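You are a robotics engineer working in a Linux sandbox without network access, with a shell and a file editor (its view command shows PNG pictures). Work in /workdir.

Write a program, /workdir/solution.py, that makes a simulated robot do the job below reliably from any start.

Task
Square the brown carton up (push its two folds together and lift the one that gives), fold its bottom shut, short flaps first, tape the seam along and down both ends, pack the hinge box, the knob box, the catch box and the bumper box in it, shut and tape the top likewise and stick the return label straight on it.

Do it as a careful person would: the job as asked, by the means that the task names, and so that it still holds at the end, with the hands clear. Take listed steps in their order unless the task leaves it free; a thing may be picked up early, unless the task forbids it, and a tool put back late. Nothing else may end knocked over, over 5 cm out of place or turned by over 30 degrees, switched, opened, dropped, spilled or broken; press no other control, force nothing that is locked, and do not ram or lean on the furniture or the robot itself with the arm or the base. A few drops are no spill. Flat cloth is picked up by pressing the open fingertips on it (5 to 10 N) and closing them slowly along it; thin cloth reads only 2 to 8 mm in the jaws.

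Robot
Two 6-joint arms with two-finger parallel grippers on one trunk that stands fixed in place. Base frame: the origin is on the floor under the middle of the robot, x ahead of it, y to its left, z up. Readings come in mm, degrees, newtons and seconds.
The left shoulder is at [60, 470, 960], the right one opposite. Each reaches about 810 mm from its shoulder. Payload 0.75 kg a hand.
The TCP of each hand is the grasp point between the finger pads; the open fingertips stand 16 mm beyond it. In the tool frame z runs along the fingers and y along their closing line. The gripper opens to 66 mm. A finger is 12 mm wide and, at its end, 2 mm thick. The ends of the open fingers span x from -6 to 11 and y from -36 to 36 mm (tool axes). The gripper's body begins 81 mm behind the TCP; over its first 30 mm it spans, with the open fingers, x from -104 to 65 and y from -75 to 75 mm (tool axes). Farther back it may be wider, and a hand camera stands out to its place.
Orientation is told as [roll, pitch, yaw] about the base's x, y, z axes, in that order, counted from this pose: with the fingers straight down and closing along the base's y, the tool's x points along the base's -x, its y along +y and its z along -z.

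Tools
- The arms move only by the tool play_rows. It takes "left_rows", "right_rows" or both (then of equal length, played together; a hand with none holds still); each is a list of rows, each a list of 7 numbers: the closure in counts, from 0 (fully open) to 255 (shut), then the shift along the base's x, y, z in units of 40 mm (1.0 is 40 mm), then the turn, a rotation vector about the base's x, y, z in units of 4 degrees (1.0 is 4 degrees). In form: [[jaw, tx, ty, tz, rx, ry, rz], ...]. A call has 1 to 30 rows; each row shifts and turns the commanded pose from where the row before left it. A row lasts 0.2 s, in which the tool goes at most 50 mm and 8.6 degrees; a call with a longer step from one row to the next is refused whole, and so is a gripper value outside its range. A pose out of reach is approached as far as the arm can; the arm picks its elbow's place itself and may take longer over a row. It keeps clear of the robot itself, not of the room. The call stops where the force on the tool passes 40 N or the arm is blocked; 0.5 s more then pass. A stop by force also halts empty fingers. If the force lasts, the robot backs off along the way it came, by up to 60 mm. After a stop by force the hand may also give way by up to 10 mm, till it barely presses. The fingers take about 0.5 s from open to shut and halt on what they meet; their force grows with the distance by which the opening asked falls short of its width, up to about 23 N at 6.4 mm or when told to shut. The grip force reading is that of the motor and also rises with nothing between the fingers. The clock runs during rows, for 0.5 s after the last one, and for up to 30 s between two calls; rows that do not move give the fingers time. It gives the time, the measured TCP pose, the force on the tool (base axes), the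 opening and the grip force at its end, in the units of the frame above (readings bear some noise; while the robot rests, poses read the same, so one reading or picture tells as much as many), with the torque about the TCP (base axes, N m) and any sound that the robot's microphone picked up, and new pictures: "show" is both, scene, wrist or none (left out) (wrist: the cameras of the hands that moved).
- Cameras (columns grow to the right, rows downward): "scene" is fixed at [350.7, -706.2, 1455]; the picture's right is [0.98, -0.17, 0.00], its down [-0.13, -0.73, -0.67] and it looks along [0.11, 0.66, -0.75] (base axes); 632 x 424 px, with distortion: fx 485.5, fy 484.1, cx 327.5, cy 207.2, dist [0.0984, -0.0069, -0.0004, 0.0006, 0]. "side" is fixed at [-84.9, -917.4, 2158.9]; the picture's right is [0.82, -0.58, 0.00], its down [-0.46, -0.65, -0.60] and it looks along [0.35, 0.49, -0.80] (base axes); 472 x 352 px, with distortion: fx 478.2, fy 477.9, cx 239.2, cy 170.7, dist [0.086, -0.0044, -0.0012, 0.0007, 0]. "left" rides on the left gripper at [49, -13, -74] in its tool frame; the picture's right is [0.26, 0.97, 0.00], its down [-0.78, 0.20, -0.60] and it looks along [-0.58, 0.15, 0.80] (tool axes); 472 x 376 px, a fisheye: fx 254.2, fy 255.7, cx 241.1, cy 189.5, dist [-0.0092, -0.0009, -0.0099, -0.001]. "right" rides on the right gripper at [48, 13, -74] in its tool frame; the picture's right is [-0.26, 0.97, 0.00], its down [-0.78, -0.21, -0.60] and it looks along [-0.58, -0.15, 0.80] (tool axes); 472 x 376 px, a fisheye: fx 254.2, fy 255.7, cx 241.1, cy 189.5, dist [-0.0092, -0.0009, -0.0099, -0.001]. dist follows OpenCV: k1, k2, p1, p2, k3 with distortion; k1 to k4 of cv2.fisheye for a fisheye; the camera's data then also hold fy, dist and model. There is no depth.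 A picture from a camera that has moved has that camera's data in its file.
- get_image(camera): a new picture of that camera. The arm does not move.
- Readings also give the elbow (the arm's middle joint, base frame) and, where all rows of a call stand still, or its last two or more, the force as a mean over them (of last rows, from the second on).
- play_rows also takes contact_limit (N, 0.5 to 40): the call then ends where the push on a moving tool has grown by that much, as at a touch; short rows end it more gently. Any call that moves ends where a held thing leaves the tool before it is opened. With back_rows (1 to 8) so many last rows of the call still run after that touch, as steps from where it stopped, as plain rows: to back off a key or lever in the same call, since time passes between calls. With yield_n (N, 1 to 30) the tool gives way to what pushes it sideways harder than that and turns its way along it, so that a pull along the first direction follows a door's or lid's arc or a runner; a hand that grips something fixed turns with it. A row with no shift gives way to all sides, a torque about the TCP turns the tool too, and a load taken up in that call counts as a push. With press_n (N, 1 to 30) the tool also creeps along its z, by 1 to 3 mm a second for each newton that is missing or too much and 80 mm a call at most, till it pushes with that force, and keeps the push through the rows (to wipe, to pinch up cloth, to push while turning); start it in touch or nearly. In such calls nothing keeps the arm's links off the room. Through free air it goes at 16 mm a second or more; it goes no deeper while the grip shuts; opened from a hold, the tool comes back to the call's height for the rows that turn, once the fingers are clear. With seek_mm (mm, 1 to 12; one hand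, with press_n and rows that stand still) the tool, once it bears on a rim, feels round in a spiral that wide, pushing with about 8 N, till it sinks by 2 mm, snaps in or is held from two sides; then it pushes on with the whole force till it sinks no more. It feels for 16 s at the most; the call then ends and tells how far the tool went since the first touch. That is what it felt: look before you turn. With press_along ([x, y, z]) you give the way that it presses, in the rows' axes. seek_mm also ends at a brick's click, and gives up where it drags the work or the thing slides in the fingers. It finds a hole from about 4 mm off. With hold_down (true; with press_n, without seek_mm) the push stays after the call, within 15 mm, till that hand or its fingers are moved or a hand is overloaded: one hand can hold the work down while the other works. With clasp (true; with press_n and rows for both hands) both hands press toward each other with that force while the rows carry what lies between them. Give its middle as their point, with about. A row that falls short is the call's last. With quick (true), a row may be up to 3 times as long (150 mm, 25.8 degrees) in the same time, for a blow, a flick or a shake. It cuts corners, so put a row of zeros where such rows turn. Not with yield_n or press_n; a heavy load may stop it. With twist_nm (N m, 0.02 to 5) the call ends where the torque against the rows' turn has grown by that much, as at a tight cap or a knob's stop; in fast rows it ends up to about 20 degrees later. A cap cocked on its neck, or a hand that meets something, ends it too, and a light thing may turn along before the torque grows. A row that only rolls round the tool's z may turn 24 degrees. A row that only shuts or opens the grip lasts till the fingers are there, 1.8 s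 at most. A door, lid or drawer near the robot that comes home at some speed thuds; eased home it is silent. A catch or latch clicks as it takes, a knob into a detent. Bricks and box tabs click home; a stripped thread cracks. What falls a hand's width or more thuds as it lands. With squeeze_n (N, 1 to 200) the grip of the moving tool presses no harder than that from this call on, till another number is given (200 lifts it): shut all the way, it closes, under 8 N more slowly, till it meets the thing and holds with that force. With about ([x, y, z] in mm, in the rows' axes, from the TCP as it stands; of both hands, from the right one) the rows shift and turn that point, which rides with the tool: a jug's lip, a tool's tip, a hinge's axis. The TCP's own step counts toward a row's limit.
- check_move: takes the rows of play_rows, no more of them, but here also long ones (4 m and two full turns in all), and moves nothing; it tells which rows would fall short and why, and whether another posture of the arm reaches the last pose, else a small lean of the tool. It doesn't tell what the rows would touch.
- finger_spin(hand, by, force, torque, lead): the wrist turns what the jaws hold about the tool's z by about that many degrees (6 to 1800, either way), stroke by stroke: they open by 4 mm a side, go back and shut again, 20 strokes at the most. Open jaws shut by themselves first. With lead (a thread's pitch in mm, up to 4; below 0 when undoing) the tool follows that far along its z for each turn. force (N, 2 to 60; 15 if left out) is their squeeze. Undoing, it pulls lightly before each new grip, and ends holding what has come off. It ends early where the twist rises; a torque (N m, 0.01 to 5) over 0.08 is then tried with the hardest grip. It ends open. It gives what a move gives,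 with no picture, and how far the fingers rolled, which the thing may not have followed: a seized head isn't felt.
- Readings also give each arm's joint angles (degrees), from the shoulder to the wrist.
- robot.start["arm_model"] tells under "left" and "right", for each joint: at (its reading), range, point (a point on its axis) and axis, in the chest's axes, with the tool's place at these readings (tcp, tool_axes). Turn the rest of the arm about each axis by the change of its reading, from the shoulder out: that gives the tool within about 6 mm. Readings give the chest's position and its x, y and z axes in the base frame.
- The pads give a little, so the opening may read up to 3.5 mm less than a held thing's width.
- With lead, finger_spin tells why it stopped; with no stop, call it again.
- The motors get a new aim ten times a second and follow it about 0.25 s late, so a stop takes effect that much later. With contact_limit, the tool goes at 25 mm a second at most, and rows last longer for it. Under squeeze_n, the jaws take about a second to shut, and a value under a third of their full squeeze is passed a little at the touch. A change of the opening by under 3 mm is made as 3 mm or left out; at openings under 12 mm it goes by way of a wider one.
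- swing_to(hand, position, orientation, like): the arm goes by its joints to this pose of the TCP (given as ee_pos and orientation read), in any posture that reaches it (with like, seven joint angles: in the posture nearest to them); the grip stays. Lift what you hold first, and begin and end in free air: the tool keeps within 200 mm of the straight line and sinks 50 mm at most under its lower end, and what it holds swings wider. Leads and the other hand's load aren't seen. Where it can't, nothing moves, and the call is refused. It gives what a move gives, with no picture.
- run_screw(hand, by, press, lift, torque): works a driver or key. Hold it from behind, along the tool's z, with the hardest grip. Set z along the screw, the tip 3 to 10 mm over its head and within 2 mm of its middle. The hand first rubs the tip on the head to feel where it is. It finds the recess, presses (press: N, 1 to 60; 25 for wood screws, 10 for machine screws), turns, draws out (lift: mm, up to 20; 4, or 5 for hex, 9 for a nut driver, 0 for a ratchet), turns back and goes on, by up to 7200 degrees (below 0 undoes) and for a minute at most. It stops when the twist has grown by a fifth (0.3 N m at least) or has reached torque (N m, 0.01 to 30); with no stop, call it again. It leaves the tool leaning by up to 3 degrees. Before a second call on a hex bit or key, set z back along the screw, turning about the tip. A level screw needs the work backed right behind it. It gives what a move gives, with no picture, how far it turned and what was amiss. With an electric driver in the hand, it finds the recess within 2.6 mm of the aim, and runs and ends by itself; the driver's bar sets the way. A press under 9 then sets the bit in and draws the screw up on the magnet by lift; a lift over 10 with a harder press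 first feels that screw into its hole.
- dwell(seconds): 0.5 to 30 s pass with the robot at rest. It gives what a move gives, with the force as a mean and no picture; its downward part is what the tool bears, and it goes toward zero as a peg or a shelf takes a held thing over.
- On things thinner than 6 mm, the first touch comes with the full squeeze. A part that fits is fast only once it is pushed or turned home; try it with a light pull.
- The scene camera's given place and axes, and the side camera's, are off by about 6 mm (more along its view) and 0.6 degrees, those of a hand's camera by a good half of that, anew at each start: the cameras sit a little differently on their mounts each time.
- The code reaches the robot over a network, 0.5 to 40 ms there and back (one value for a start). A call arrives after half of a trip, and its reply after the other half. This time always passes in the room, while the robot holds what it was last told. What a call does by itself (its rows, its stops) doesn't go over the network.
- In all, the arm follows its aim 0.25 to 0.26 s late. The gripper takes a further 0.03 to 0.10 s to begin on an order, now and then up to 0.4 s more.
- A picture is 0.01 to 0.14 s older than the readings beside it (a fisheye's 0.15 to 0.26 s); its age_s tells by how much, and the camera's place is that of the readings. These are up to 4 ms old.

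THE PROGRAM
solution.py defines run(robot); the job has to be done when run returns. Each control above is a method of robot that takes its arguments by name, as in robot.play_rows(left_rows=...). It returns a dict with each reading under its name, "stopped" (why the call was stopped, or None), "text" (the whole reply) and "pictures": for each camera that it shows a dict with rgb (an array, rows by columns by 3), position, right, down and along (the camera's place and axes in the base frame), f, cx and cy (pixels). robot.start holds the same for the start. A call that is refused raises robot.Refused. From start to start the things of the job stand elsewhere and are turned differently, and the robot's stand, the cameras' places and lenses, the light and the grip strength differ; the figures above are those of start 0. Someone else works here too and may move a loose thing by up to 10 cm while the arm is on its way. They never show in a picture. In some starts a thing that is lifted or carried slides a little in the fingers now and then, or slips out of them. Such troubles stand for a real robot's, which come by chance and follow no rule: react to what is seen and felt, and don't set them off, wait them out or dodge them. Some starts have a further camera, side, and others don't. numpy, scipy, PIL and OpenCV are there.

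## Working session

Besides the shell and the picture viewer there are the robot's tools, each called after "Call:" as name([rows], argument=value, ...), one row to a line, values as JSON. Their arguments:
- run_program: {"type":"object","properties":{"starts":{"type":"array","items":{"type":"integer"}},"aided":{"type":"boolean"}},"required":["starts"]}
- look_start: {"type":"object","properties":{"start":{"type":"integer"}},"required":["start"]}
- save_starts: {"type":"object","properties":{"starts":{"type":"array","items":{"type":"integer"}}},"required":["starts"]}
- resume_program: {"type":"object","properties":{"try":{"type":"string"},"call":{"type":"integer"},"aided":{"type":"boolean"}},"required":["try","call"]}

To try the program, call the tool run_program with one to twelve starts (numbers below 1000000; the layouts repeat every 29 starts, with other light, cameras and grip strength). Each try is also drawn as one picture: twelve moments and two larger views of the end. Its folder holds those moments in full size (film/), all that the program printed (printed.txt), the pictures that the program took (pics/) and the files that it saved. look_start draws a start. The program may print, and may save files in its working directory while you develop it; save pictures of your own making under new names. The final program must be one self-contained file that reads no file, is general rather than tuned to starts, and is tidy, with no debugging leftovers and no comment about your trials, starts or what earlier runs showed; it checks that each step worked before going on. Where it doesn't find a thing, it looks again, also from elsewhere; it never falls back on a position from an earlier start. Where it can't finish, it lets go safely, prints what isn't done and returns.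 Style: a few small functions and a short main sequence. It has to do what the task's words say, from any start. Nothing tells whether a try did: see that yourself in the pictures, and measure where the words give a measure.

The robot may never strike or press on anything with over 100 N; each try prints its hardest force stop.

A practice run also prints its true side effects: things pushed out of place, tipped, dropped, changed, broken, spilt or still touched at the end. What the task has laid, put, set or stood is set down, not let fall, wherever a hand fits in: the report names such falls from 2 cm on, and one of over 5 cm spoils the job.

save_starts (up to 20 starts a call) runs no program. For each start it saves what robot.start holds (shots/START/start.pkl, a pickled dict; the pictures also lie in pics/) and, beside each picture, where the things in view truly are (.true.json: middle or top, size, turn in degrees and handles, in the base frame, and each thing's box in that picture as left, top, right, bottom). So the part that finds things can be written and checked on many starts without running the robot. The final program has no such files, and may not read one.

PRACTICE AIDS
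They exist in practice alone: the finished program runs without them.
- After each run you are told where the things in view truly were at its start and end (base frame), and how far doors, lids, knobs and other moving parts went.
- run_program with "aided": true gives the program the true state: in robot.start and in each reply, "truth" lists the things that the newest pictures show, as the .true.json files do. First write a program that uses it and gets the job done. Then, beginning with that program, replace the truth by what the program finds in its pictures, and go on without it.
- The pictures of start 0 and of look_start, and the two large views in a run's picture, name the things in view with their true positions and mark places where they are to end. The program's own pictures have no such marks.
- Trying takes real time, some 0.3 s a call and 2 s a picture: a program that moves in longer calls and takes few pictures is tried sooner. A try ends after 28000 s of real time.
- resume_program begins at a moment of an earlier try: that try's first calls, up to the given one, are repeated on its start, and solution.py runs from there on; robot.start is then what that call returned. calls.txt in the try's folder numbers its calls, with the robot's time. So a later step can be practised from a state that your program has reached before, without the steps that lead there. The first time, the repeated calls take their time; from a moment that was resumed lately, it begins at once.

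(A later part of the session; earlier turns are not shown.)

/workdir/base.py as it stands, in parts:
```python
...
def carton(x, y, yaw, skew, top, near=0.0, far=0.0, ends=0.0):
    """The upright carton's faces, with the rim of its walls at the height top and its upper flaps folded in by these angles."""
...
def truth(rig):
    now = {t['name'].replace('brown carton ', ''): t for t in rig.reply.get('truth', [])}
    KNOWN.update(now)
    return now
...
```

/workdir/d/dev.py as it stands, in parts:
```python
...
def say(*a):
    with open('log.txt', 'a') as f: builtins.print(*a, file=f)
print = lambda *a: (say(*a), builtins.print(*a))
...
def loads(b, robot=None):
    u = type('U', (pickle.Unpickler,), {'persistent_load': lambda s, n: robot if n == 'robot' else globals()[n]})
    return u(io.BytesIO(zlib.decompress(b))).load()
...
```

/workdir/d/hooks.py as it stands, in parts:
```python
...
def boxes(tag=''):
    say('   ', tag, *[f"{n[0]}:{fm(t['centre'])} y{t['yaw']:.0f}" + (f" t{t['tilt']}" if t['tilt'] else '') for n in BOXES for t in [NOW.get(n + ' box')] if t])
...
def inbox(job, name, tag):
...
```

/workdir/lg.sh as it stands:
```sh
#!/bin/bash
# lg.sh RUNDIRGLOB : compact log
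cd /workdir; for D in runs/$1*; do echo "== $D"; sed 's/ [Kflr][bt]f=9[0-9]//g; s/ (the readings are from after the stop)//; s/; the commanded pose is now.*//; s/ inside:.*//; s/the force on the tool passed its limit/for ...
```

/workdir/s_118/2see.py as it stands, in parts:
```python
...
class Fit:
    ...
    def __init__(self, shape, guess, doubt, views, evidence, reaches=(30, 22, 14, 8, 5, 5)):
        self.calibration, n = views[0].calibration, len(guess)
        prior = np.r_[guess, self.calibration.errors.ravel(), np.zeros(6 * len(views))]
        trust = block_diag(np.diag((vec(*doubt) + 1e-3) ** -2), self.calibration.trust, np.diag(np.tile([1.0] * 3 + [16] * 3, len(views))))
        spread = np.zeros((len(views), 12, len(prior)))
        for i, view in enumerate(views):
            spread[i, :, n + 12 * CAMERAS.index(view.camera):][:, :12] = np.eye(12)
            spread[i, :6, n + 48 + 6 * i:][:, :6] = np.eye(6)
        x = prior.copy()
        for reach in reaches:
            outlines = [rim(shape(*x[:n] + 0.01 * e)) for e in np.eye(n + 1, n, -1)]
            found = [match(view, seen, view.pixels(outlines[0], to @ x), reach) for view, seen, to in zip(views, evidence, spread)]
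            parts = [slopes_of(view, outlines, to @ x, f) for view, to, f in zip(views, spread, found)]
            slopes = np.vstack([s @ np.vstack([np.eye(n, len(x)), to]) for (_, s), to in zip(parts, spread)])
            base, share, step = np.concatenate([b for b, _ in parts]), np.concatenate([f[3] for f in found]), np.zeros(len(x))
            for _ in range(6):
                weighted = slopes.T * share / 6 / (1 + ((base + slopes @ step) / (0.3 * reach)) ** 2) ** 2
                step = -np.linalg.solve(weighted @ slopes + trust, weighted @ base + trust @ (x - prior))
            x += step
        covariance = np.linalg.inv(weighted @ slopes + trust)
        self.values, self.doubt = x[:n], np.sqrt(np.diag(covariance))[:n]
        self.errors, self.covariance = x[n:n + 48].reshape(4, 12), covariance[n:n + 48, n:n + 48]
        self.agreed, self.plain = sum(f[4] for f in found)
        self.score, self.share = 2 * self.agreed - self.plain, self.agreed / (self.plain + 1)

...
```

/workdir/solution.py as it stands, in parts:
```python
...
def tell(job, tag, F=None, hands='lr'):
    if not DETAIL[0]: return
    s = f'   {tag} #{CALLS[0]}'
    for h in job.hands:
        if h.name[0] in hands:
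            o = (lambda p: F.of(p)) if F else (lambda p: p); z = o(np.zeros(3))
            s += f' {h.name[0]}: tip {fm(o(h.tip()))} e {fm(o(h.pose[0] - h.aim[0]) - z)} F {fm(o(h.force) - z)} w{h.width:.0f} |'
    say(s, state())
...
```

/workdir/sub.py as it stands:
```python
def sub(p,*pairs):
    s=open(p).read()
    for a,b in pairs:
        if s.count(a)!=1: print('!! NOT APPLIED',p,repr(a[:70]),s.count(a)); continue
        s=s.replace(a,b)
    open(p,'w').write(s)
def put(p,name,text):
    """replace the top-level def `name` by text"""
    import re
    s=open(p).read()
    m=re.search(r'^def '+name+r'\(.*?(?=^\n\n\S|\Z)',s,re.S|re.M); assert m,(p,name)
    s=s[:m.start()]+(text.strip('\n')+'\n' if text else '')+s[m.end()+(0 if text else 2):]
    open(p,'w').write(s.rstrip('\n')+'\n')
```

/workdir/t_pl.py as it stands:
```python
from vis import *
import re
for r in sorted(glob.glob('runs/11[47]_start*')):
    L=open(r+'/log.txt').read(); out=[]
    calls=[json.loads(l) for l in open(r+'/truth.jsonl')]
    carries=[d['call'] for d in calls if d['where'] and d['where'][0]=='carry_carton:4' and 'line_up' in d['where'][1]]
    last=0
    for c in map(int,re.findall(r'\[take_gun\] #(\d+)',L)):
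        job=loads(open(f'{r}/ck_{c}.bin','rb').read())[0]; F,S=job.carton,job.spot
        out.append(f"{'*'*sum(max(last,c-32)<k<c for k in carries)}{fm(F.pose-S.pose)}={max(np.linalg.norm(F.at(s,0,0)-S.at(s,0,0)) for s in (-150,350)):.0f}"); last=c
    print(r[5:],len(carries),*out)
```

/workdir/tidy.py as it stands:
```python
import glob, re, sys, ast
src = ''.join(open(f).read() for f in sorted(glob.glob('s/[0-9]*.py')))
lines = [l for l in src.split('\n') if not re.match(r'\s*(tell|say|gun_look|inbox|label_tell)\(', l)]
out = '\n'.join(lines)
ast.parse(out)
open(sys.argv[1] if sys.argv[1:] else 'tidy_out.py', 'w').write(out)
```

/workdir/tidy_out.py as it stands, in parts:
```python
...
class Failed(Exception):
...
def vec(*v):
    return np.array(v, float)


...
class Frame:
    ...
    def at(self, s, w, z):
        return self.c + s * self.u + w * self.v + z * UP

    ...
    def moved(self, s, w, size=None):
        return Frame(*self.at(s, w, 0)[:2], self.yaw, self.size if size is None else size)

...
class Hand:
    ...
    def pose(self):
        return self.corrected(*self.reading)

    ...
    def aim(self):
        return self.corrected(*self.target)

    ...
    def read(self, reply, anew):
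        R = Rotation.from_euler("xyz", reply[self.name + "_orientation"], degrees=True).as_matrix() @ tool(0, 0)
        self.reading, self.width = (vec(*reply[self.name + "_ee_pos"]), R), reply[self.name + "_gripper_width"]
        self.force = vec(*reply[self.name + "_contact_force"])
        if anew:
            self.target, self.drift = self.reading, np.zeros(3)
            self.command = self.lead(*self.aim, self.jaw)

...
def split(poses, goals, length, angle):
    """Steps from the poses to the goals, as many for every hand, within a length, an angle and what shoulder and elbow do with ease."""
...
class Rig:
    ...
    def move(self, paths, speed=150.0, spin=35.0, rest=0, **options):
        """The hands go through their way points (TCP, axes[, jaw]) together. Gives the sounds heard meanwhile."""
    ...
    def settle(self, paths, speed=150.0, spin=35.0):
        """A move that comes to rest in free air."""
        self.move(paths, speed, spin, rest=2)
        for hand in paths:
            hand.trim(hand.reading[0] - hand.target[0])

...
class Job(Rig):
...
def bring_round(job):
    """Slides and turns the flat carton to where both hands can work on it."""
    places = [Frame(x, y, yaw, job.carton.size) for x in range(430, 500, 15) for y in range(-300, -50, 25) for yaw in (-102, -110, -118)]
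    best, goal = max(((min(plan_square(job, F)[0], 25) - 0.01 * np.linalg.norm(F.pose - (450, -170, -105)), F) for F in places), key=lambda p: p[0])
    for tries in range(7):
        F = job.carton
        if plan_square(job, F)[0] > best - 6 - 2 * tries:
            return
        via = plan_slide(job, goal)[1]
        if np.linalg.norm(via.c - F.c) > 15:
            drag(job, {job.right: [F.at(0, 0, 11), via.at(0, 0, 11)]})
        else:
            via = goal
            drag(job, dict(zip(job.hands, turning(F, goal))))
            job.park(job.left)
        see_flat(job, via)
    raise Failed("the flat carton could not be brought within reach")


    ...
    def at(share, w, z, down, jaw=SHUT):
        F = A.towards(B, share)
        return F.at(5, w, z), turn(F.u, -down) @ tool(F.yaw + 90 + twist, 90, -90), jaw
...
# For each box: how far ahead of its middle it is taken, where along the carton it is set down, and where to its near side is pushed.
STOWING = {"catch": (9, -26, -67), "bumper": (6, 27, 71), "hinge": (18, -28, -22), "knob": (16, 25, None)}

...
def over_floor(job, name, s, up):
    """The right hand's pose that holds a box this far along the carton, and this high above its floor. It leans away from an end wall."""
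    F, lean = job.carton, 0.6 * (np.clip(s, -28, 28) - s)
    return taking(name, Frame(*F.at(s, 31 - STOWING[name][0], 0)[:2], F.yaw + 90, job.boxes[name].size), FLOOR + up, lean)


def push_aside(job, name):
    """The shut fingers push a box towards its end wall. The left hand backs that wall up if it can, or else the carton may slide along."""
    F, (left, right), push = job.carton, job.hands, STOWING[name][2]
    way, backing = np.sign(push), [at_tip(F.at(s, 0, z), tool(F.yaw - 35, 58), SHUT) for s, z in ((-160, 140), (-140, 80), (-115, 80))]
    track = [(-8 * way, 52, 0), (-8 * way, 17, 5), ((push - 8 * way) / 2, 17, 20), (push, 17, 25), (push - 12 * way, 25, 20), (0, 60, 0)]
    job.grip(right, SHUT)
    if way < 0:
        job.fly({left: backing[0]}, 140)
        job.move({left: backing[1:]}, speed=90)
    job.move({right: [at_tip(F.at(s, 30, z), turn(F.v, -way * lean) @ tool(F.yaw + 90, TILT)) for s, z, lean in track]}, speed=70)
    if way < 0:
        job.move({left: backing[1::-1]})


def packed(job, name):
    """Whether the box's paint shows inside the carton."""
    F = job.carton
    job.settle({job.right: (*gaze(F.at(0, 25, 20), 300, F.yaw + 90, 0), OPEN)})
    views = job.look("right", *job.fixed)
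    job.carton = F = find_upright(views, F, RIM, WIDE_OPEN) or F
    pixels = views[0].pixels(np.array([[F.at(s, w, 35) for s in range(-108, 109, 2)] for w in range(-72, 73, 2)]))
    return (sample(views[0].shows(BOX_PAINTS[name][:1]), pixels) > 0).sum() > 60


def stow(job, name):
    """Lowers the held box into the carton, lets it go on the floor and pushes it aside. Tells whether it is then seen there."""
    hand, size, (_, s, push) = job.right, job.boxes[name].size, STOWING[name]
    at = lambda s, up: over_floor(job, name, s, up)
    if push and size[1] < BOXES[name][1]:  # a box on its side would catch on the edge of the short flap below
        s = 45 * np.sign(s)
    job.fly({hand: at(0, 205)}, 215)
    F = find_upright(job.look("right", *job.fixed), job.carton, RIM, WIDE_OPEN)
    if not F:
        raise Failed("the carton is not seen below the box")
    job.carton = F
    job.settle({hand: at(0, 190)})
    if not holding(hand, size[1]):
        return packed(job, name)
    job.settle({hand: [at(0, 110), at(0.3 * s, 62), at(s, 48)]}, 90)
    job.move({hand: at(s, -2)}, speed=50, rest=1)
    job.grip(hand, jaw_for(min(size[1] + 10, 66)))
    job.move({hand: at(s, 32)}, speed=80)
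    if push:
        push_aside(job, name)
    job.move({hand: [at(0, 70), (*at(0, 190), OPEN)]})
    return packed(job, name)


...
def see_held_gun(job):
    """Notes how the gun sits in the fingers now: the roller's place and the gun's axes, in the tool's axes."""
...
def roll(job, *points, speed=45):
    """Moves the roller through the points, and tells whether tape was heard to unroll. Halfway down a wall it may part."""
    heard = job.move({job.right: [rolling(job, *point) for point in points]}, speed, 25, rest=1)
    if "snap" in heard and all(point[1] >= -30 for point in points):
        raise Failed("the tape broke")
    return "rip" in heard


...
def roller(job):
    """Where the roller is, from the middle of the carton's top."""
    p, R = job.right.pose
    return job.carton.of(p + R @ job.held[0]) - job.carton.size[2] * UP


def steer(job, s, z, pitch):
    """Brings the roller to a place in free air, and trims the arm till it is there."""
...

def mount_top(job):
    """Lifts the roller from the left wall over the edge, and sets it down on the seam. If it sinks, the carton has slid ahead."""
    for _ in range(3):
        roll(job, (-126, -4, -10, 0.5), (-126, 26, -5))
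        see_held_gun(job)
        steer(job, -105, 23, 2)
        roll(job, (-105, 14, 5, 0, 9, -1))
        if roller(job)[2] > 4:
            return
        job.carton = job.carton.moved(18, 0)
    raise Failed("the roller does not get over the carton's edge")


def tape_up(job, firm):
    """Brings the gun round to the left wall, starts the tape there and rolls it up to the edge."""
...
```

```bash
cd /workdir && for n in 27 25 43 42 44; do echo == $n; W=200 ./lg.sh 118_start$n | grep -v ' rd \|held -\|held [0-9]\|!! hands\|there ' | grep -B4 -A7 'STOP\|thud' | cut -c1-170; done
```

```text
== 27
== runs/118_start27
[survey] #14 t=15  lw=2 carton:456,-51,742 y-80
  #22 pick l hinge True w49.4 ('in tool', '3,-1,13', 't', 0)
  #24 STOP ['carry:13', 'make_room:6'] row 4 (left hand): force at 53 N; the commanded
  FAILED carry a move was stopped: row 4 (left hand): force at 53 N
[carry hinge] #24 t=44  lw=2 carton:456,-51,742 y-80
  FAILED make_room a move was stopped: row 4 (left hand): force at 53 N
[make_room] #24 t=44  lw=2 carton:456,-51,742 y-80
Trying again: a move was stopped: row 4 (left hand): force at 53 N
  #35_10 box hinge None err False 0.00/0 
  #50 pick l hinge False w65.6 ('in tool', '58,-10,260', 't', 0)
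--
[put_gun] #226 t=424  lw=90 carton:334,-145,866 y-45 t90
   tape 74,73,73,70,70,70,68,68,67,69,69 | 91,91,89,89 | 24,26,25,2
Trying again: the tape is not seen all along the seam and down both ends.
   tape 69,72,70,71,70,70,69,68,67,68,68 | 89,90,89,87 | 27,29,31,4
  #266 STOP ['take_gun:10', 'persist:7'] row 10 (right hand): the held thing left the tool
  FAILED take_gun a move was stopped: row 10 (right hand): the held thing left the tool
[take_gun] #266 t=488  lw=90 carton:331,-133,866 y-49 t90
Trying again: a move was stopped: row 10 (right hand): the held thing left the tool
  #272_30 gun  485,-524,9 err -3,-5,-0 0.76/74 
[take_gun] #279 t=517  lw=90 carton:331,-133,866 y-49 t90
[lay_tape] #329 t=578  lw=90 carton:331,-133,866 y-49 t90
  #330 leave_carton:4 {'heard': 'snap'}
== 25
  #52 pick l catch True w45.1 ('in tool', '-1,3,8', 't', 1)
[carry catch] #56 t=104  lw=2 carton:532,-173,742 y-103
[make_room] #56 t=104  lw=2 carton:532,-173,742 y-103
[bring_round] #69 t=127  lw=2 carton:526,-165,742 y-117
  #81 STOP ['square:24', 'square_up:6'] row 3 (left hand): force at 40 N; the commanded
[square] #84 t=167  lw=88 carton:537,-170,742 y-123
[stand_up] #102 t=194  lw=86 carton:330,-136,866 y-49 t90
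[fold_short_flaps] #120 t=229  lbf=103 lw=87 rbf=103 carton:332,-137,866 y-49 t90
[fold_long_flaps] #129 t=253  Kbf=53 fbf=53 lw=88 carton:334,-136,866 y-50 t90
  #141 STOP ['take_gun:10', 'persist:7'] row 5 (right hand): the held thing left the tool
  FAILED take_gun a move was stopped: row 5 (right hand): the held thing left the tool
[take_gun] #141 t=274  Kbf=53 fbf=53 lw=88 carton:334,-136,866 y-50 t90
Trying again: a move was stopped: row 5 (right hand): the held thing left the tool
[take_gun] #154 t=304  Kbf=53 fbf=53 lw=88 carton:334,-136,866 y-50 t90
[lay_tape] #204 t=364  lw=88 carton:334,-136,866 y-49 t90
  #205 leave_carton:4 {'heard': 'snap'}
[put_gun] #213 t=392  lw=88 carton:334,-136,866 y-49 t90
== 43
  #22 pick l hinge True w49.3 ('in tool', '3,1,15', 't', 0)
[carry hinge] #26 t=56  lw=2 carton:458,-7,742 y-94
[make_room] #26 t=56  lw=2 carton:458,-7,742 y-94
[bring_round] #48 t=96  lw=2 carton:483,-37,742 y-108
  #60 STOP ['square:24', 'square_up:6'] row 5 (right hand): force at 48 N; the commande
[square] #63 t=136  lw=92 carton:494,-40,742 y-111
[stand_up] #81 t=163  lw=90 carton:316,-140,866 y-49 t90
  #96 STOP ['fold_short_flaps:14', 'shut:7'] row 3 (left hand): the held thing left the tool
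[fold_short_flaps] #99 t=199  lw=88 carton:316,-141,866 y-48 t90
[fold_long_flaps] #108 t=223  Kbf=53 fbf=53 ftf=2 lw=89 carton:315,-141,866 y-49 t90
[take_gun] #123 t=254  Kbf=53 lw=89 carton:315,-141,866 y-49 t90
[lay_tape] #171 t=314  lw=89 carton:316,-141,866 y-48 t90
  #172 leave_carton:4 {'heard': 'snap'}
[put_gun] #180 t=345  lw=89 carton:316,-141,866 y-48 t90
   tape 62,64,65,63,65,57,57,60,21,31,39 | 90,89,90,89 | 20,21,22,26
--
[open_wide] #230 t=432  ftf=-52 lw=89 carton:455,-92,792 y-50 t90
  #238 pick l catch True w43.2 ('in tool', '4,1,13', 't', 0)
[carry catch] #242 t=456  ftf=-52 lw=89 carton:455,-92,792 y-50 t90
  #250 pick r catch True w43.2 ('in tool', '13,2,4', 't', 0)
  #251 STOP ['stow:6', 'pack_box:8'] row 4 (right hand): the held thing left the tool
  FAILED pack_box a move was stopped: row 4 (right hand): the held thing left the tool
[pack_box catch] #251 t=474  ftf=-52 lw=89 carton:455,-92,792 y-50 t90
Trying again: a move was stopped: row 4 (right hand): the held thing left the tool
  #257_29 box catch 336,104,136 err 5,1,87 0.87/49 
  #257 pick r catch False w66.1 ('in tool', '-17,16,129', 't', 90)
  #260_30 box catch 332,107,316 err 1,4,87 0.96/41 
  #265 pick l catch True w27.3 ('in tool', '-1,-2,32', 't', 89)
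[carry catch] #269 t=509  ftf=-52 lw=89 carton:455,-92,792 y-50 t90
  #272_31 box catch 335,88,55 err 3,0,-50 0.93/47 
  #277 pick r catch True w27.3 ('in tool', '19,2,27', 't', 91)
  #278 STOP ['stow:6', 'pack_box:8'] row 4 (right hand): the held thing left the tool
  FAILED pack_box a move was stopped: row 4 (right hand): the held thing left the tool
[pack_box catch] #278 t=526  ftf=-52 lw=89 carton:455,-92,792 y-50 t90
Trying again: a move was stopped: row 4 (right hand): the held thing left the tool
  #284 pick r catch False w66.1 ('in tool', '-2,-41,189', 't', 180)
  #292 pick l catch True w43.2 ('in tool', '-2,-3,15', 't', 180)
[carry catch] #296 t=563  ftf=-53 lw=89 carton:451,-96,792 y-48 t90
  #304 pick r catch True w43.2 ('in tool', '16,2,6', 't', 180)
== 42
  #22 pick l knob True w51.4 ('in tool', '-1,-4,20', 't', 0)
[carry knob] #26 t=45  lw=2 carton:518,-221,742 y-89
  #30 pick l catch False w65.9 ('in tool', '-91,-0,59', 't', 0)
  #32 pick l catch False w65.9 ('in tool', '95,4,151', 't', 0)
  #39 STOP ['pick_box:18', 'pick_box:1'] row 4 (left hand): the held thing left the tool
  FAILED carry a move was stopped: row 4 (left hand): the held thing left the tool
[carry catch] #39 t=69  lw=2 carton:518,-221,742 y-89
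  FAILED make_room a move was stopped: row 4 (left hand): the held thing left the tool
[make_room] #39 t=69  lw=2 carton:518,-221,742 y-89
Trying again: a move was stopped: row 4 (left hand): the held thing left the tool
  #50 pick l catch True w43.3 ('in tool', '3,-2,15', 't', 0)
[carry catch] #54 t=97  lw=2 carton:518,-221,742 y-89
== 44
[lay_down] #173 t=317  lw=87 carton:346,-120,895 y-48 t180
[stand_up] #186 t=341  lw=87 carton:433,-36,792 y-50 t90
[open_wide] #207 t=381  ftf=-52 lw=87 carton:455,-87,792 y-50 t90
  #215 pick l catch True w43.2 ('in tool', '-2,3,14', 't', 0)
  #216 STOP ['carry:11', 'pack_box:6'] row 17 (left hand): the held thing left the tool
  FAILED carry a move was stopped: row 17 (left hand): the held thing left the tool
[carry catch] #216 t=402  ftf=-52 lw=87 carton:455,-87,792 y-50 t90
  FAILED pack_box a move was stopped: row 17 (left hand): the held thing left the tool
[pack_box catch] #216 t=402  ftf=-52 lw=87 carton:455,-87,792 y-50 t90
Trying again: a move was stopped: row 17 (left hand): the held thing left the tool
  #222_26 box catch None err False 0.00/0 
  #236_27 box catch None err False 0.55/52 
```

```bash
cd /workdir && python3 - <<'E'
import json
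for l in open('runs/118_start27/truth.jsonl'):
    r=json.loads(l)
    if 21<=r['call']<=36:
        T={t['name'].replace('brown carton ',''):t for t in (r['truth'] or [])}
        print(r['call'],r['fn'],r['where'][:2],r['cam'],r['heard'],r.get('left_ee_pos'),r.get('left_orientation'),r.get('left_contact_force'),r.get('left_gripper_width'), {k[:3]:(t['centre'],t['yaw'],t['tilt']) for k,t in T.items() if k=='hinge box'})
E
W=200 ./lg.sh 118_start27 | sed -n '1,24p'; python3 t_pl.py 118 2>&1 | tail -30 | cut -c1-200
```

```text
21 play_rows ['pick_box:15', 'pick_box:1'] None None [385.4, 132.2, 768.6] [4.4, 3.1, -73.9] [0.0, 0.1, 6.1] 49.4 {'hin': ([383.0, 134.0, 755.0], 113.0, 0)}
22 play_rows ['pick_box:18', 'pick_box:1'] None None [387.1, 132.9, 831.6] [4.9, 3.5, -73.3] [-0.5, -0.2, -5.8] 49.4 {'hin': ([383.0, 133.0, 818.0], 113.0, 0)}
23 play_rows ['carry:11', 'make_room:6'] None None [364.8, 283.4, 824.0] [1.6, 5.0, -96.8] [0.2, 0.5, 0.0] 49.4 {'hin': ([362.0, 283.0, 810.0], 90.0, 0)}
24 play_rows ['carry:13', 'make_room:6'] None None [373.6, 279.4, 786.0] [2.5, 3.8, -97.4] [0.8, -0.2, 4.3] 61.8 {'hin': ([365.0, 281.0, 755.0], 90.0, 0)}
25 play_rows ['withdraw:6', 'persist:12'] None None [373.6, 279.0, 785.6] [2.7, 4.0, -97.4] [0.6, 0.5, 4.5] 0.0 {'hin': ([370.0, 281.0, 755.0], 90.0, 0)}
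26 play_rows ['withdraw:6', 'persist:12'] None None [373.6, 278.9, 785.6] [2.7, 4.0, -97.4] [-0.1, 0.3, 6.4] 0.0 {'hin': ([370.0, 281.0, 755.0], 90.0, 0)}
27 play_rows ['withdraw:6', 'persist:12'] None None [373.6, 278.9, 785.6] [2.7, 4.0, -97.4] [0.2, -0.2, 5.2] 0.0 {'hin': ([370.0, 280.0, 755.0], 90.0, 0)}
28 play_rows ['withdraw:6', 'persist:12'] None None [373.6, 279.1, 785.6] [2.7, 4.0, -97.4] [-0.7, 0.2, 4.8] 0.0 {'hin': ([370.0, 280.0, 755.0], 90.0, 0)}
29 play_rows ['withdraw:8', 'persist:12'] None None [375.6, 280.1, 786.4] [2.9, 3.7, -97.3] [-0.4, 1.3, 4.0] 65.6 {'hin': ([343.0, 281.0, 755.0], 91.0, 0)}
30 play_rows ['withdraw:11', 'persist:12'] None None [372.0, 286.5, 945.3] [3.2, 5.7, -94.8] [0.2, 0.1, -2.8] 65.6 {'hin': ([343.0, 281.0, 755.0], 91.0, 0)}
31 play_rows ['withdraw:10', 'persist:12'] None None [372.2, 286.4, 945.7] [3.2, 5.7, -94.8] [0.5, -0.7, -3.4] 65.6 {'hin': ([343.0, 281.0, 755.0], 91.0, 0)}
32 play_rows ['withdraw:11', 'persist:12'] None None [372.4, 286.3, 945.8] [3.3, 5.6, -94.8] [1.6, -0.6, -2.6] 65.6 {'hin': ([343.0, 281.0, 755.0], 91.0, 0)}
33 play_rows ['park:3', 'withdraw:13'] None None [344.0, 308.9, 1018.5] [6.0, -13.2, -40.9] [2.9, -3.0, 1.3] 65.6 {'hin': ([343.0, 281.0, 755.0], 91.0, 0)}
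34 play_rows ['hover:2', 'pick_box:3'] None None [384.3, 132.9, 904.8] [4.4, 3.2, -72.5] [-3.5, 5.0, -0.8] 65.6 {'hin': ([343.0, 281.0, 755.0], 91.0, 0)}
35 get_image ['hover:3', 'pick_box:3'] left None None None None None {'hin': ([343.0, 281.0, 755.0], 91.0, 0)}
36 play_rows ['look_round:3', 'search:3'] None None [521.6, 215.8, 981.0] [5.9, -11.3, -29.7] [-7.5, 3.5, -1.0] 65.6 {'hin': ([343.0, 281.0, 755.0], 91.0, 0)}
== runs/118_start27
[survey] #14 t=15  lw=2 carton:456,-51,742 y-80
   there hinge 35 0
  #22 pick l hinge True w49.4 ('in tool', '3,-1,13', 't', 0)
  #24 STOP ['carry:13', 'make_room:6'] row 4 (left hand): force at 53 N; the commanded
  FAILED carry a move was stopped: row 4 (left hand): force at 53 N
[carry hinge] #24 t=44  lw=2 carton:456,-51,742 y-80
  FAILED make_room a move was stopped: row 4 (left hand): force at 53 N
[make_room] #24 t=44  lw=2 carton:456,-51,742 y-80
Trying again: a move was stopped: row 4 (left hand): force at 53 N
  #35_10 box hinge None err False 0.00/0 
  #50 pick l hinge False w65.6 ('in tool', '58,-10,260', 't', 0)
   there hinge 35 0
  #57 pick l hinge True w49.6 ('in tool', '-2,1,13', 't', 0)
[carry hinge] #61 t=126  lw=2 carton:456,-51,742 y-80
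   there catch 31 3
  #68 pick l catch True w45.0 ('in tool', '-2,5,13', 't', 0)
[carry catch] #72 t=147  lw=2 carton:456,-51,742 y-80
[make_room] #72 t=147  lw=2 carton:456,-51,742 y-80
[bring_round] #85 t=171  lw=2 carton:493,-77,742 y-108
[square] #100 t=211  lw=92 carton:504,-71,742 y-107
[stand_up] #118 t=238  lw=90 carton:328,-134,866 y-49 t90
[fold_short_flaps] #136 t=272  lw=90 carton:329,-135,866 y-49 t90
  #143 !! hands (6, 6) slack (10, 'r', 8)
114_start12 3 3,-5,2=12 4,-4,2=12 *1,-3,0=4
114_start13 3 -7,-3,2=13 *2,-3,-0=4
114_start14 0
114_start15 17 4,3,-2=10 *1,-2,-1=6 2,-1,-1=5
114_start16 3 10,2,-1=13 *1,-1,-1=3
114_start17 2 5,2,-0=6 15,5,2=27
114_start18 2 3,3,0=7 5,1,0=6 5,1,0=6
114_start19 6 -6,-5,0=9 *3,-4,1=7
114_start20 22
114_start21 3 2,-1,1=5 *3,-0,-0=4
114_start22 23 10,2,0=11
114_start23 0
117_start24 2 -9,-0,1=11 -8,-1,1=10 4,-2,1=10 5,-4,2=13
117_start25 2 5,-4,1=7 5,-6,1=10 4,-2,2=13 1,1,2=11 4,-3,2=13
117_start26 2 -9,-3,2=15 5,-3,1=8
117_start27 0
117_start28 0
117_start29 1 0,1,0=2 13,2,4=33 13,2,4=34 12,1,4=36 3,9,2=19
117_start30 2 -3,-6,2=12 4,-2,2=11
117_start32 2 -1,-4,1=6 3,-1,0=5
117_start33 2 4,5,1=11 2,4,1=11
117_start34 3 -12,-7,1=16 -10,-8,2=18 -10,-9,2=18 *1,-1,-0=2 2,-3,1=5
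117_start35 1 -1,2,-0=3 1,-2,1=3 0,-2,1=3 -1,-8,3=15
117_start39 2 -5,-4,0=7 6,-9,-0=11
```

```bash
cd /workdir && python3 - <<'E'
from sub import *
sub('s/8pack.py',
 ('"catch": (9, -26, -67), "bumper": (6, 27, 71), "hinge": (18, -28, -22)', '"catch": (9, -26, -72), "bumper": (6, 27, 71), "hinge": (18, -25, -22)'),
 ('def push_aside(job, name):\n    """The shut fingers push a box towards its end wall.', 'def push_aside(job, name, s):\n    """The shut fingers push a box from s towards its end wall.'),
 ("    track = [(-8 * way, 52, 0), (-8 * way, 17, 5), ((push - 8 * way) / 2, 17, 20), (push, 17, 25), (push - 12 * way, 25, 20), (0, 60, 0)]\n",
  "    behind = s - way * (job.boxes[name].size[1] / 2 + 13)\n    track = [(behind, 52, 0), (behind, 17, 5), ((behind + push) / 2, 17, 20), (push, 17, 25), (push - 12 * way, 25, 20), (0, 60, 0)]\n"),
 ("""    job.settle({hand: [at(0, 110), at(0.3 * s, 62), at(s, 48)]}, 90)
    inbox(job, name, 'in')
    job.move({hand: at(s, -2)}, speed=50, rest=1)
""", """    job.move({hand: [at(0, 110), at(0.3 * s, 62)]}, speed=90)
    s = lower_box(job, name, s)
"""),
 ("        push_aside(job, name)\n", "        push_aside(job, name, s)\n"),
 ("def packed(job, name):", '''def lower_box(job, name, s):
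    """Lowers the held box to the floor at s or, if it meets another box there, a little beside that. Gives the place."""
    hand = job.right
    for place in s - np.sign(s) * vec(0, 7, -7, 13):
        job.settle({hand: over_floor(job, name, place, 48)}, 90)
        job.move({hand: over_floor(job, name, place, -2)}, speed=50, rest=1)
        say('   lowered', name, place, '%.0f' % (hand.pose[0][2] - hand.aim[0][2]))
        if hand.pose[0][2] < hand.aim[0][2] + 16:
            break
    return place


def packed(job, name):'''))
put('s/8tape.py', 'mount_top', '''def mount_top(job):
    """Lifts the roller from the left wall over the edge, and starts it along the seam. If it falls back, the carton may have slid ahead."""
    off = (-126, -4, -10, 0.5)
    for _ in range(4):
        roll(job, off, (-126, 26, -5))
        see_held_gun(job)
        steer(job, -102, 23, 2)
        roll(job, (-102, 14, 5, 0, 9, -1))
        if roller(job)[2] > 7 and roll(job, (-66, 14, 6, 0.3, 9, -2)):
            return
        job.carton = job.carton.moved(8, 0)
        off = (roller(job)[0] - 4, 26, 0)
    raise Failed("the roller does not get over the carton's edge")
''')
sub('s/8tape.py', ("    F = job.carton\n    roll(job, (-66, 14, 6, 0.3, 9, -2))\n", "    F = job.carton\n"))
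E
sed -n '/^def mount_top/,/^def tape_up/p;/^def lay_tape/,/^def leave/p' s/8tape.py; python3 tidy.py; python3 - <<'E'
import ast,re,collections
src=open('/workdir/tidy_out.py').read(); t=ast.parse(src)
names=collections.Counter(re.findall(r'[A-Za-z_]\w*',src))
for n in ast.walk(t):
    if isinstance(n,(ast.FunctionDef,ast.ClassDef)) and names[n.name]<2: print('unused def',n.name)
    if isinstance(n,ast.Attribute) and isinstance(n.ctx,ast.Store) and len(re.findall(r'\.'+n.attr+r'\b',src))<2: print('unused attr',n.attr,n.lineno)
    if isinstance(n,ast.FunctionDef):
        st={x.id for x in ast.walk(n) if isinstance(x,ast.Name) and isinstance(x.ctx,ast.Store)}|{a.arg for a in n.args.args}; ld={x.id for x in ast.walk(n) if isinstance(x,ast.Name) and isinstance(x.ctx,ast.Load)}
        if st-ld-{'_','self'}: print(n.name,'unused local',st-ld-{'_','self'})
import builtins
G={x.id for x in ast.walk(t) if isinstance(x,ast.Name) and isinstance(x.ctx,ast.Store)}|{n.name for n in ast.walk(t) if isinstance(n,(ast.FunctionDef,ast.ClassDef))}|{a.arg for a in ast.walk(t) if isinstance(a,ast.arg)}|set(dir(builtins))|{'re','suppress','cv2','np','block_diag','Rotation','trouble','refusal'}
print('undefined',{x.id for x in ast.walk(t) if isinstance(x,ast.Name)}-G)
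for n in t.body:
    if isinstance(n,ast.Assign):
        for x in ast.walk(n):
            if isinstance(x,ast.Name) and isinstance(x.ctx,ast.Store) and names[x.id]<2: print('unused const',x.id)
print(max(map(len,src.split('\n'))))
E
```

```text
def mount_top(job):
    """Lifts the roller from the left wall over the edge, and starts it along the seam. If it falls back, the carton may have slid ahead."""
    off = (-126, -4, -10, 0.5)
    for _ in range(4):
        roll(job, off, (-126, 26, -5))
        see_held_gun(job)
        steer(job, -102, 23, 2)
        roll(job, (-102, 14, 5, 0, 9, -1))
        if roller(job)[2] > 7 and roll(job, (-66, 14, 6, 0.3, 9, -2)):
            return
        job.carton = job.carton.moved(8, 0)
        off = (roller(job)[0] - 4, 26, 0)
    raise Failed("the roller does not get over the carton's edge")


def tape_up(job, firm):
def lay_tape(job):
    """While the left hand holds the flaps down, the gun rolls up the left wall, along the seam and down the right wall.
    The less firm the grip, the farther the gun gives way in the fingers."""
    F, left, firm = job.carton, job.left, np.interp(job.reply["right_grasp_force"], (21, 31), (0, 1))
    job.fly({left: bracing(F, 60, 0, 70, OPEN, 0, 30)}, F.size[2] + 60)
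    job.move({left: [bracing(F, 60, 0, 30, OPEN, 3, 35), bracing(F, 60, 0, 5, OPEN, 12)]}, speed=60)
    tape_up(job, firm)
    mount_top(job)
    F = job.carton
    job.move({left: [bracing(F, 60, 0, 22, OPEN), bracing(F, 40, 70, 25, SHUT, 0, 55), bracing(F, 0, 58, 20, SHUT, 0, 55)]}, speed=80)
    job.move({left: bracing(F, 0, 58, 5, SHUT, 15, 55)}, speed=50)
    if not roll(job, (90, 14, 10, 0.3, 9, -4), speed=60):
        raise Failed("the tape does not follow the seam")
    tape_down(job, firm)


def leave_carton(job):
unused def run
unused attr force 462
unused attr doubt 335
undefined set()
158
```

```bash
cd /workdir && python3 - <<'E'
from sub import *
sub('s/8pack.py', ("vec(0, 7, -7, 13)", "vec(0, 8, -6, 0)"))
sub('s/2see.py', ("        self.values, self.doubt = x[:n], np.sqrt(np.diag(covariance))[:n]\n        self.errors, self.covariance = x[n:n + 48].reshape(4, 12), covariance[n:n + 48, n:n + 48]\n",
                  "        self.values, self.errors, self.covariance = x[:n], x[n:n + 48].reshape(4, 12), covariance[n:n + 48, n:n + 48]\n"))
sub('tidy.py', ("|label_tell)\\(', l)]", "|label_tell)\\(|\\s*self.force = ', l)]"))
E
grep -n "\.doubt" d/*.py s/*.py; python3 tidy.py solution.py && python3 -m py_compile solution.py && grep -c "say(\|tell(\|\.force" solution.py; rm -rf s_119; cp -r s s_119; cp solution.py s_119/solution_tidy.txt
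```

```text
0
```

Call:
run_program(starts=[118,123,124,125,133,134,135,136,137,138,139,140], aided=false)

```text
start 118: the program ran to its end; ended at 1056 s after 545 calls; force stops 1, the hardest at 40 N; side effects: none; picture: runs/119_start118/film.png
truly, at the start (base frame, mm): brown carton middle [403.0, -221.0, 742.0], turned -95.0 degrees; hinge box middle [336.0, 65.0, 755.0], turned 13.0 degrees; brown carton inside top [358.0, -217.0, 818.0], turned -95.0 degrees; knob box middle [540.0, 119.0, 760.0], turned -12.0 degrees; catch box middle [494.0, -44.0, 754.0], turned 0.0 degrees; bumper box middle [374.0, -51.0, 752.0], turned -154.0 degrees; return label middle [647.0, 75.0, 815.0], turned -85.0 degrees; brown carton back wall middle [389.0, -370.0, 751.0], turned to 178.0 degrees (shut 90.0, open 0.0); brown carton back top flap middle [477.0, -378.0, 751.0], turned to 0.0 degrees (shut 90.0, open 0.0); brown carton back bottom flap middle [300.0, -362.0, 751.0], turned to 0.0 degrees (shut 90.0, open 0.0); brown carton front top flap middle [491.0, -229.0, 742.0], turned to 0.0 degrees (shut 90.0, open 0.0); brown carton left wall middle [406.0, -186.0, 748.0], turned to 2.0 degrees (shut 90.0, open 0.0); brown carton left top flap middle [491.0, -194.0, 748.0], turned to 0.0 degrees (shut 90.0, open 0.0); brown carton front bottom flap middle [314.0, -212.0, 742.0], turned to 0.0 degrees (shut 90.0, open 0.0); brown carton left bottom flap middle [321.0, -178.0, 748.0], turned to 0.0 degrees (shut 90.0, open 0.0); leaflet middle [719.0, -226.0, 873.0], turned -87.0 degrees
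truly, at the end (base frame, mm): brown carton middle [459.0, -134.0, 792.0], turned -48.0 degrees; return label middle [434.0, -168.0, 845.0], turned -137.0 degrees; brown carton back top flap middle [378.0, -216.0, 843.0], turned to 90.0 degrees (shut 90.0, open 0.0); brown carton right top flap middle [453.0, -244.0, 839.0], turned to 90.0 degrees (shut 90.0, open 0.0); brown carton back wall middle [350.0, -242.0, 792.0], turned to 92.5 degrees (shut 90.0, open 0.0); brown carton right wall middle [479.0, -271.0, 792.0], turned to 87.5 degrees (shut 90.0, open 0.0); brown carton front top flap middle [431.0, -160.0, 843.0], turned to 90.3 degrees (shut 90.0, open 0.0); brown carton left top flap middle [356.0, -132.0, 839.0], turned to 90.0 degrees (shut 90.0, open 0.0); brown carton left wall middle [329.0, -105.0, 792.0], turned to 87.5 degrees (shut 90.0, open 0.0); blue tape gun middle [535.0, -609.0, 769.0], turned 3.0 degrees
truly, parts that move: brown carton back wall turns from 90 (shut) to 0 (open) degrees: 178 at the start, 45 to 178 on the way, 92.5 at the end; brown carton back top flap turns from 90 (shut) to 0 (open) degrees: 0 at the start, -8.8 to 90.3 on the way, 90 at the end; brown carton back bottom flap turns from 90 (shut) to 0 (open) degrees: 0 at the start, -11.8 to 90.9 on the way, 90 at the end; brown carton front top flap turns from 90 (shut) to 0 (open) degrees: 0 at the start, -89.5 to 90.3 on the way, 90.3 at the end; brown carton left wall turns from 90 (shut) to 0 (open) degrees: 2 at the start, 2 to 135 on the way, 87.5 at the end; brown carton left top flap turns from 90 (shut) to 0 (open) degrees: 0 at the start, -0.1 to 146.3 on the way, 90 at the end; brown carton front bottom flap turns from 90 (shut) to 0 (open) degrees: 0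 at the start, -2.9 to 90.8 on the way, 90 at the end; brown carton left bottom flap turns from 90 (shut) to 0 (open) degrees: 0 at the start, 0 to 159.6 on the way, 89.9 at the end
The carton is packed, taped and labelled.

start 123: the program ran to its end; ended at 1042 s after 529 calls; force stops 0; side effects: none; picture: runs/119_start123/film.png
truly, at the start (base frame, mm): brown carton middle [399.0, -183.0, 742.0], turned -93.0 degrees; hinge box middle [379.0, 216.0, 755.0], turned -174.0 degrees; brown carton inside top [354.0, -181.0, 818.0], turned -93.0 degrees; knob box middle [398.0, 9.0, 760.0], turned -101.0 degrees; catch box middle [492.0, 56.0, 754.0], turned -119.0 degrees; bumper box middle [324.0, 121.0, 752.0], turned 67.0 degrees; return label middle [618.0, 77.0, 815.0], turned -91.0 degrees; brown carton left bottom flap middle [316.0, -144.0, 748.0], turned to 0.0 degrees (shut 90.0, open 0.0); brown carton front bottom flap middle [310.0, -179.0, 742.0], turned to 0.0 degrees (shut 90.0, open 0.0); brown carton left wall middle [401.0, -148.0, 748.0], turned to 2.0 degrees (shut 90.0, open 0.0); brown carton back bottom flap middle [303.0, -329.0, 751.0], turned to 0.0 degrees (shut 90.0, open 0.0); brown carton back wall middle [391.0, -333.0, 751.0], turned to 178.0 degrees (shut 90.0, open 0.0); brown carton left top flap middle [486.0, -153.0, 748.0], turned to 0.0 degrees (shut 90.0, open 0.0); brown carton front top flap middle [488.0, -188.0, 742.0], turned to 0.0 degrees (shut 90.0, open 0.0); brown carton right bottom flap middle [305.0, -364.0, 744.0], turned to -0.0 degrees (shut 90.0, open 0.0); brown carton right wall middle [390.0, -368.0, 744.0], turned to 2.0 degrees (shut 90.0, open 0.0)
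truly, at the end (base frame, mm): brown carton middle [460.0, -140.0, 792.0], turned -50.0 degrees; return label middle [436.0, -168.0, 845.0], turned -139.0 degrees; brown carton back top flap middle [376.0, -218.0, 843.0], turned to 89.8 degrees (shut 90.0, open 0.0); brown carton right top flap middle [450.0, -248.0, 839.0], turned to 90.0 degrees (shut 90.0, open 0.0); brown carton back wall middle [347.0, -243.0, 792.0], turned to 92.0 degrees (shut 90.0, open 0.0); brown carton right wall middle [476.0, -277.0, 792.0], turned to 88.0 degrees (shut 90.0, open 0.0); brown carton front top flap middle [431.0, -164.0, 843.0], turned to 90.3 degrees (shut 90.0, open 0.0); brown carton left top flap middle [357.0, -135.0, 839.0], turned to 90.0 degrees (shut 90.0, open 0.0); brown carton left wall middle [331.0, -106.0, 792.0], turned to 88.0 degrees (shut 90.0, open 0.0); blue tape gun middle [598.0, -589.0, 769.0], turned 5.0 degrees; label feeder middle [644.0, 76.0, 777.0], turned -91.0 degrees
truly, parts that move: brown carton left bottom flap turns from 90 (shut) to 0 (open) degrees: 0 at the start, 0 to 160.6 on the way, 89.9 at the end; brown carton front bottom flap turns from 90 (shut) to 0 (open) degrees: 0 at the start, -1.5 to 90.7 on the way, 90.2 at the end; brown carton left wall turns from 90 (shut) to 0 (open) degrees: 2 at the start, 2 to 135 on the way, 88 at the end; brown carton back bottom flap turns from 90 (shut) to 0 (open) degrees: 0 at the start, -10.8 to 90.8 on the way, 90 at the end; brown carton back wall turns from 90 (shut) to 0 (open) degrees: 178 at the start, 45 to 178 on the way, 92 at the end; brown carton left top flap turns from 90 (shut) to 0 (open) degrees: 0 at the start, 0 to 146.3 on the way, 90 at the end; brown carton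 front top flap turns from 90 (shut) to 0 (open) degrees: 0 at the start, -89.4 to 90.3 on the way, 90.3 at the end; brown carton right bottom flap turns from 90 (shut) to 0 (open) degrees: -0 at the start, -1.4 to 156.6 on the way, 89.7 at the end
The carton is packed, taped and labelled.

start 124: the program ran to its end; ended at 1037 s after 531 calls; force stops 0; side effects: none; picture: runs/119_start124/film.png
truly, at the start (base frame, mm): brown carton middle [374.0, -151.0, 742.0], turned -65.0 degrees; hinge box middle [313.0, 222.0, 755.0], turned -168.0 degrees; brown carton inside top [334.0, -169.0, 818.0], turned -65.0 degrees; knob box middle [487.0, 284.0, 760.0], turned -27.0 degrees; catch box middle [561.0, -43.0, 754.0], turned 134.0 degrees; bumper box middle [510.0, 140.0, 752.0], turned -95.0 degrees; return label middle [633.0, 124.0, 815.0], turned -98.0 degrees; brown carton left bottom flap middle [283.0, -154.0, 748.0], turned to 0.0 degrees (shut 90.0, open 0.0); brown carton left wall middle [360.0, -119.0, 748.0], turned to 2.0 degrees (shut 90.0, open 0.0); brown carton front bottom flap middle [294.0, -188.0, 742.0], turned to 0.0 degrees (shut 90.0, open 0.0); brown carton left top flap middle [437.0, -84.0, 748.0], turned to 0.0 degrees (shut 90.0, open 0.0); brown carton front top flap middle [455.0, -114.0, 742.0], turned to 0.0 degrees (shut 90.0, open 0.0); brown carton back bottom flap middle [356.0, -324.0, 751.0], turned to 0.0 degrees (shut 90.0, open 0.0); brown carton back wall middle [437.0, -287.0, 751.0], turned to 178.0 degrees (shut 90.0, open 0.0); brown carton back top flap middle [518.0, -250.0, 751.0], turned to 0.0 degrees (shut 90.0, open 0.0); brown carton right bottom flap middle [374.0, -354.0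, 744.0], turned to -0.0 degrees (shut 90.0, open 0.0)
truly, at the end (base frame, mm): brown carton middle [452.0, -135.0, 792.0], turned -48.0 degrees; return label middle [428.0, -167.0, 845.0], turned -136.0 degrees; brown carton back top flap middle [369.0, -216.0, 843.0], turned to 89.8 degrees (shut 90.0, open 0.0); brown carton right top flap middle [445.0, -243.0, 839.0], turned to 90.0 degrees (shut 90.0, open 0.0); brown carton back wall middle [340.0, -242.0, 792.0], turned to 91.4 degrees (shut 90.0, open 0.0); brown carton right wall middle [471.0, -271.0, 792.0], turned to 88.6 degrees (shut 90.0, open 0.0); brown carton front top flap middle [423.0, -161.0, 843.0], turned to 90.3 degrees (shut 90.0, open 0.0); brown carton left top flap middle [347.0, -134.0, 839.0], turned to 90.0 degrees (shut 90.0, open 0.0); brown carton left wall middle [320.0, -106.0, 792.0], turned to 88.6 degrees (shut 90.0, open 0.0); blue tape gun middle [554.0, -521.0, 769.0], turned 21.0 degrees; label feeder middle [659.0, 120.0, 777.0], turned -98.0 degrees
truly, parts that move: brown carton left bottom flap turns from 90 (shut) to 0 (open) degrees: 0 at the start, 0 to 160.5 on the way, 90 at the end; brown carton left wall turns from 90 (shut) to 0 (open) degrees: 2 at the start, 2 to 135 on the way, 88.6 at the end; brown carton front bottom flap turns from 90 (shut) to 0 (open) degrees: 0 at the start, -0.2 to 90.9 on the way, 90.3 at the end; brown carton left top flap turns from 90 (shut) to 0 (open) degrees: 0 at the start, 0 to 147 on the way, 90 at the end; brown carton front top flap turns from 90 (shut) to 0 (open) degrees: 0 at the start, -91.1 to 90.4 on the way, 90.3 at the end; brown carton back bottom flap turns from 90 (shut) to 0 (open) degrees: 0 at the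 start, -11 to 91 on the way, 90 at the end; brown carton back wall turns from 90 (shut) to 0 (open) degrees: 178 at the start, 45 to 178 on the way, 91.4 at the end; brown carton back top flap turns from 90 (shut) to 0 (open) degrees: 0 at the start, -1.5 to 90.4 on the way, 89.8 at the end
The carton is packed, taped and labelled.

start 125: the program ran to its end; ended at 994 s after 567 calls; force stops 0; side effects: none; picture: runs/119_start125/film.png
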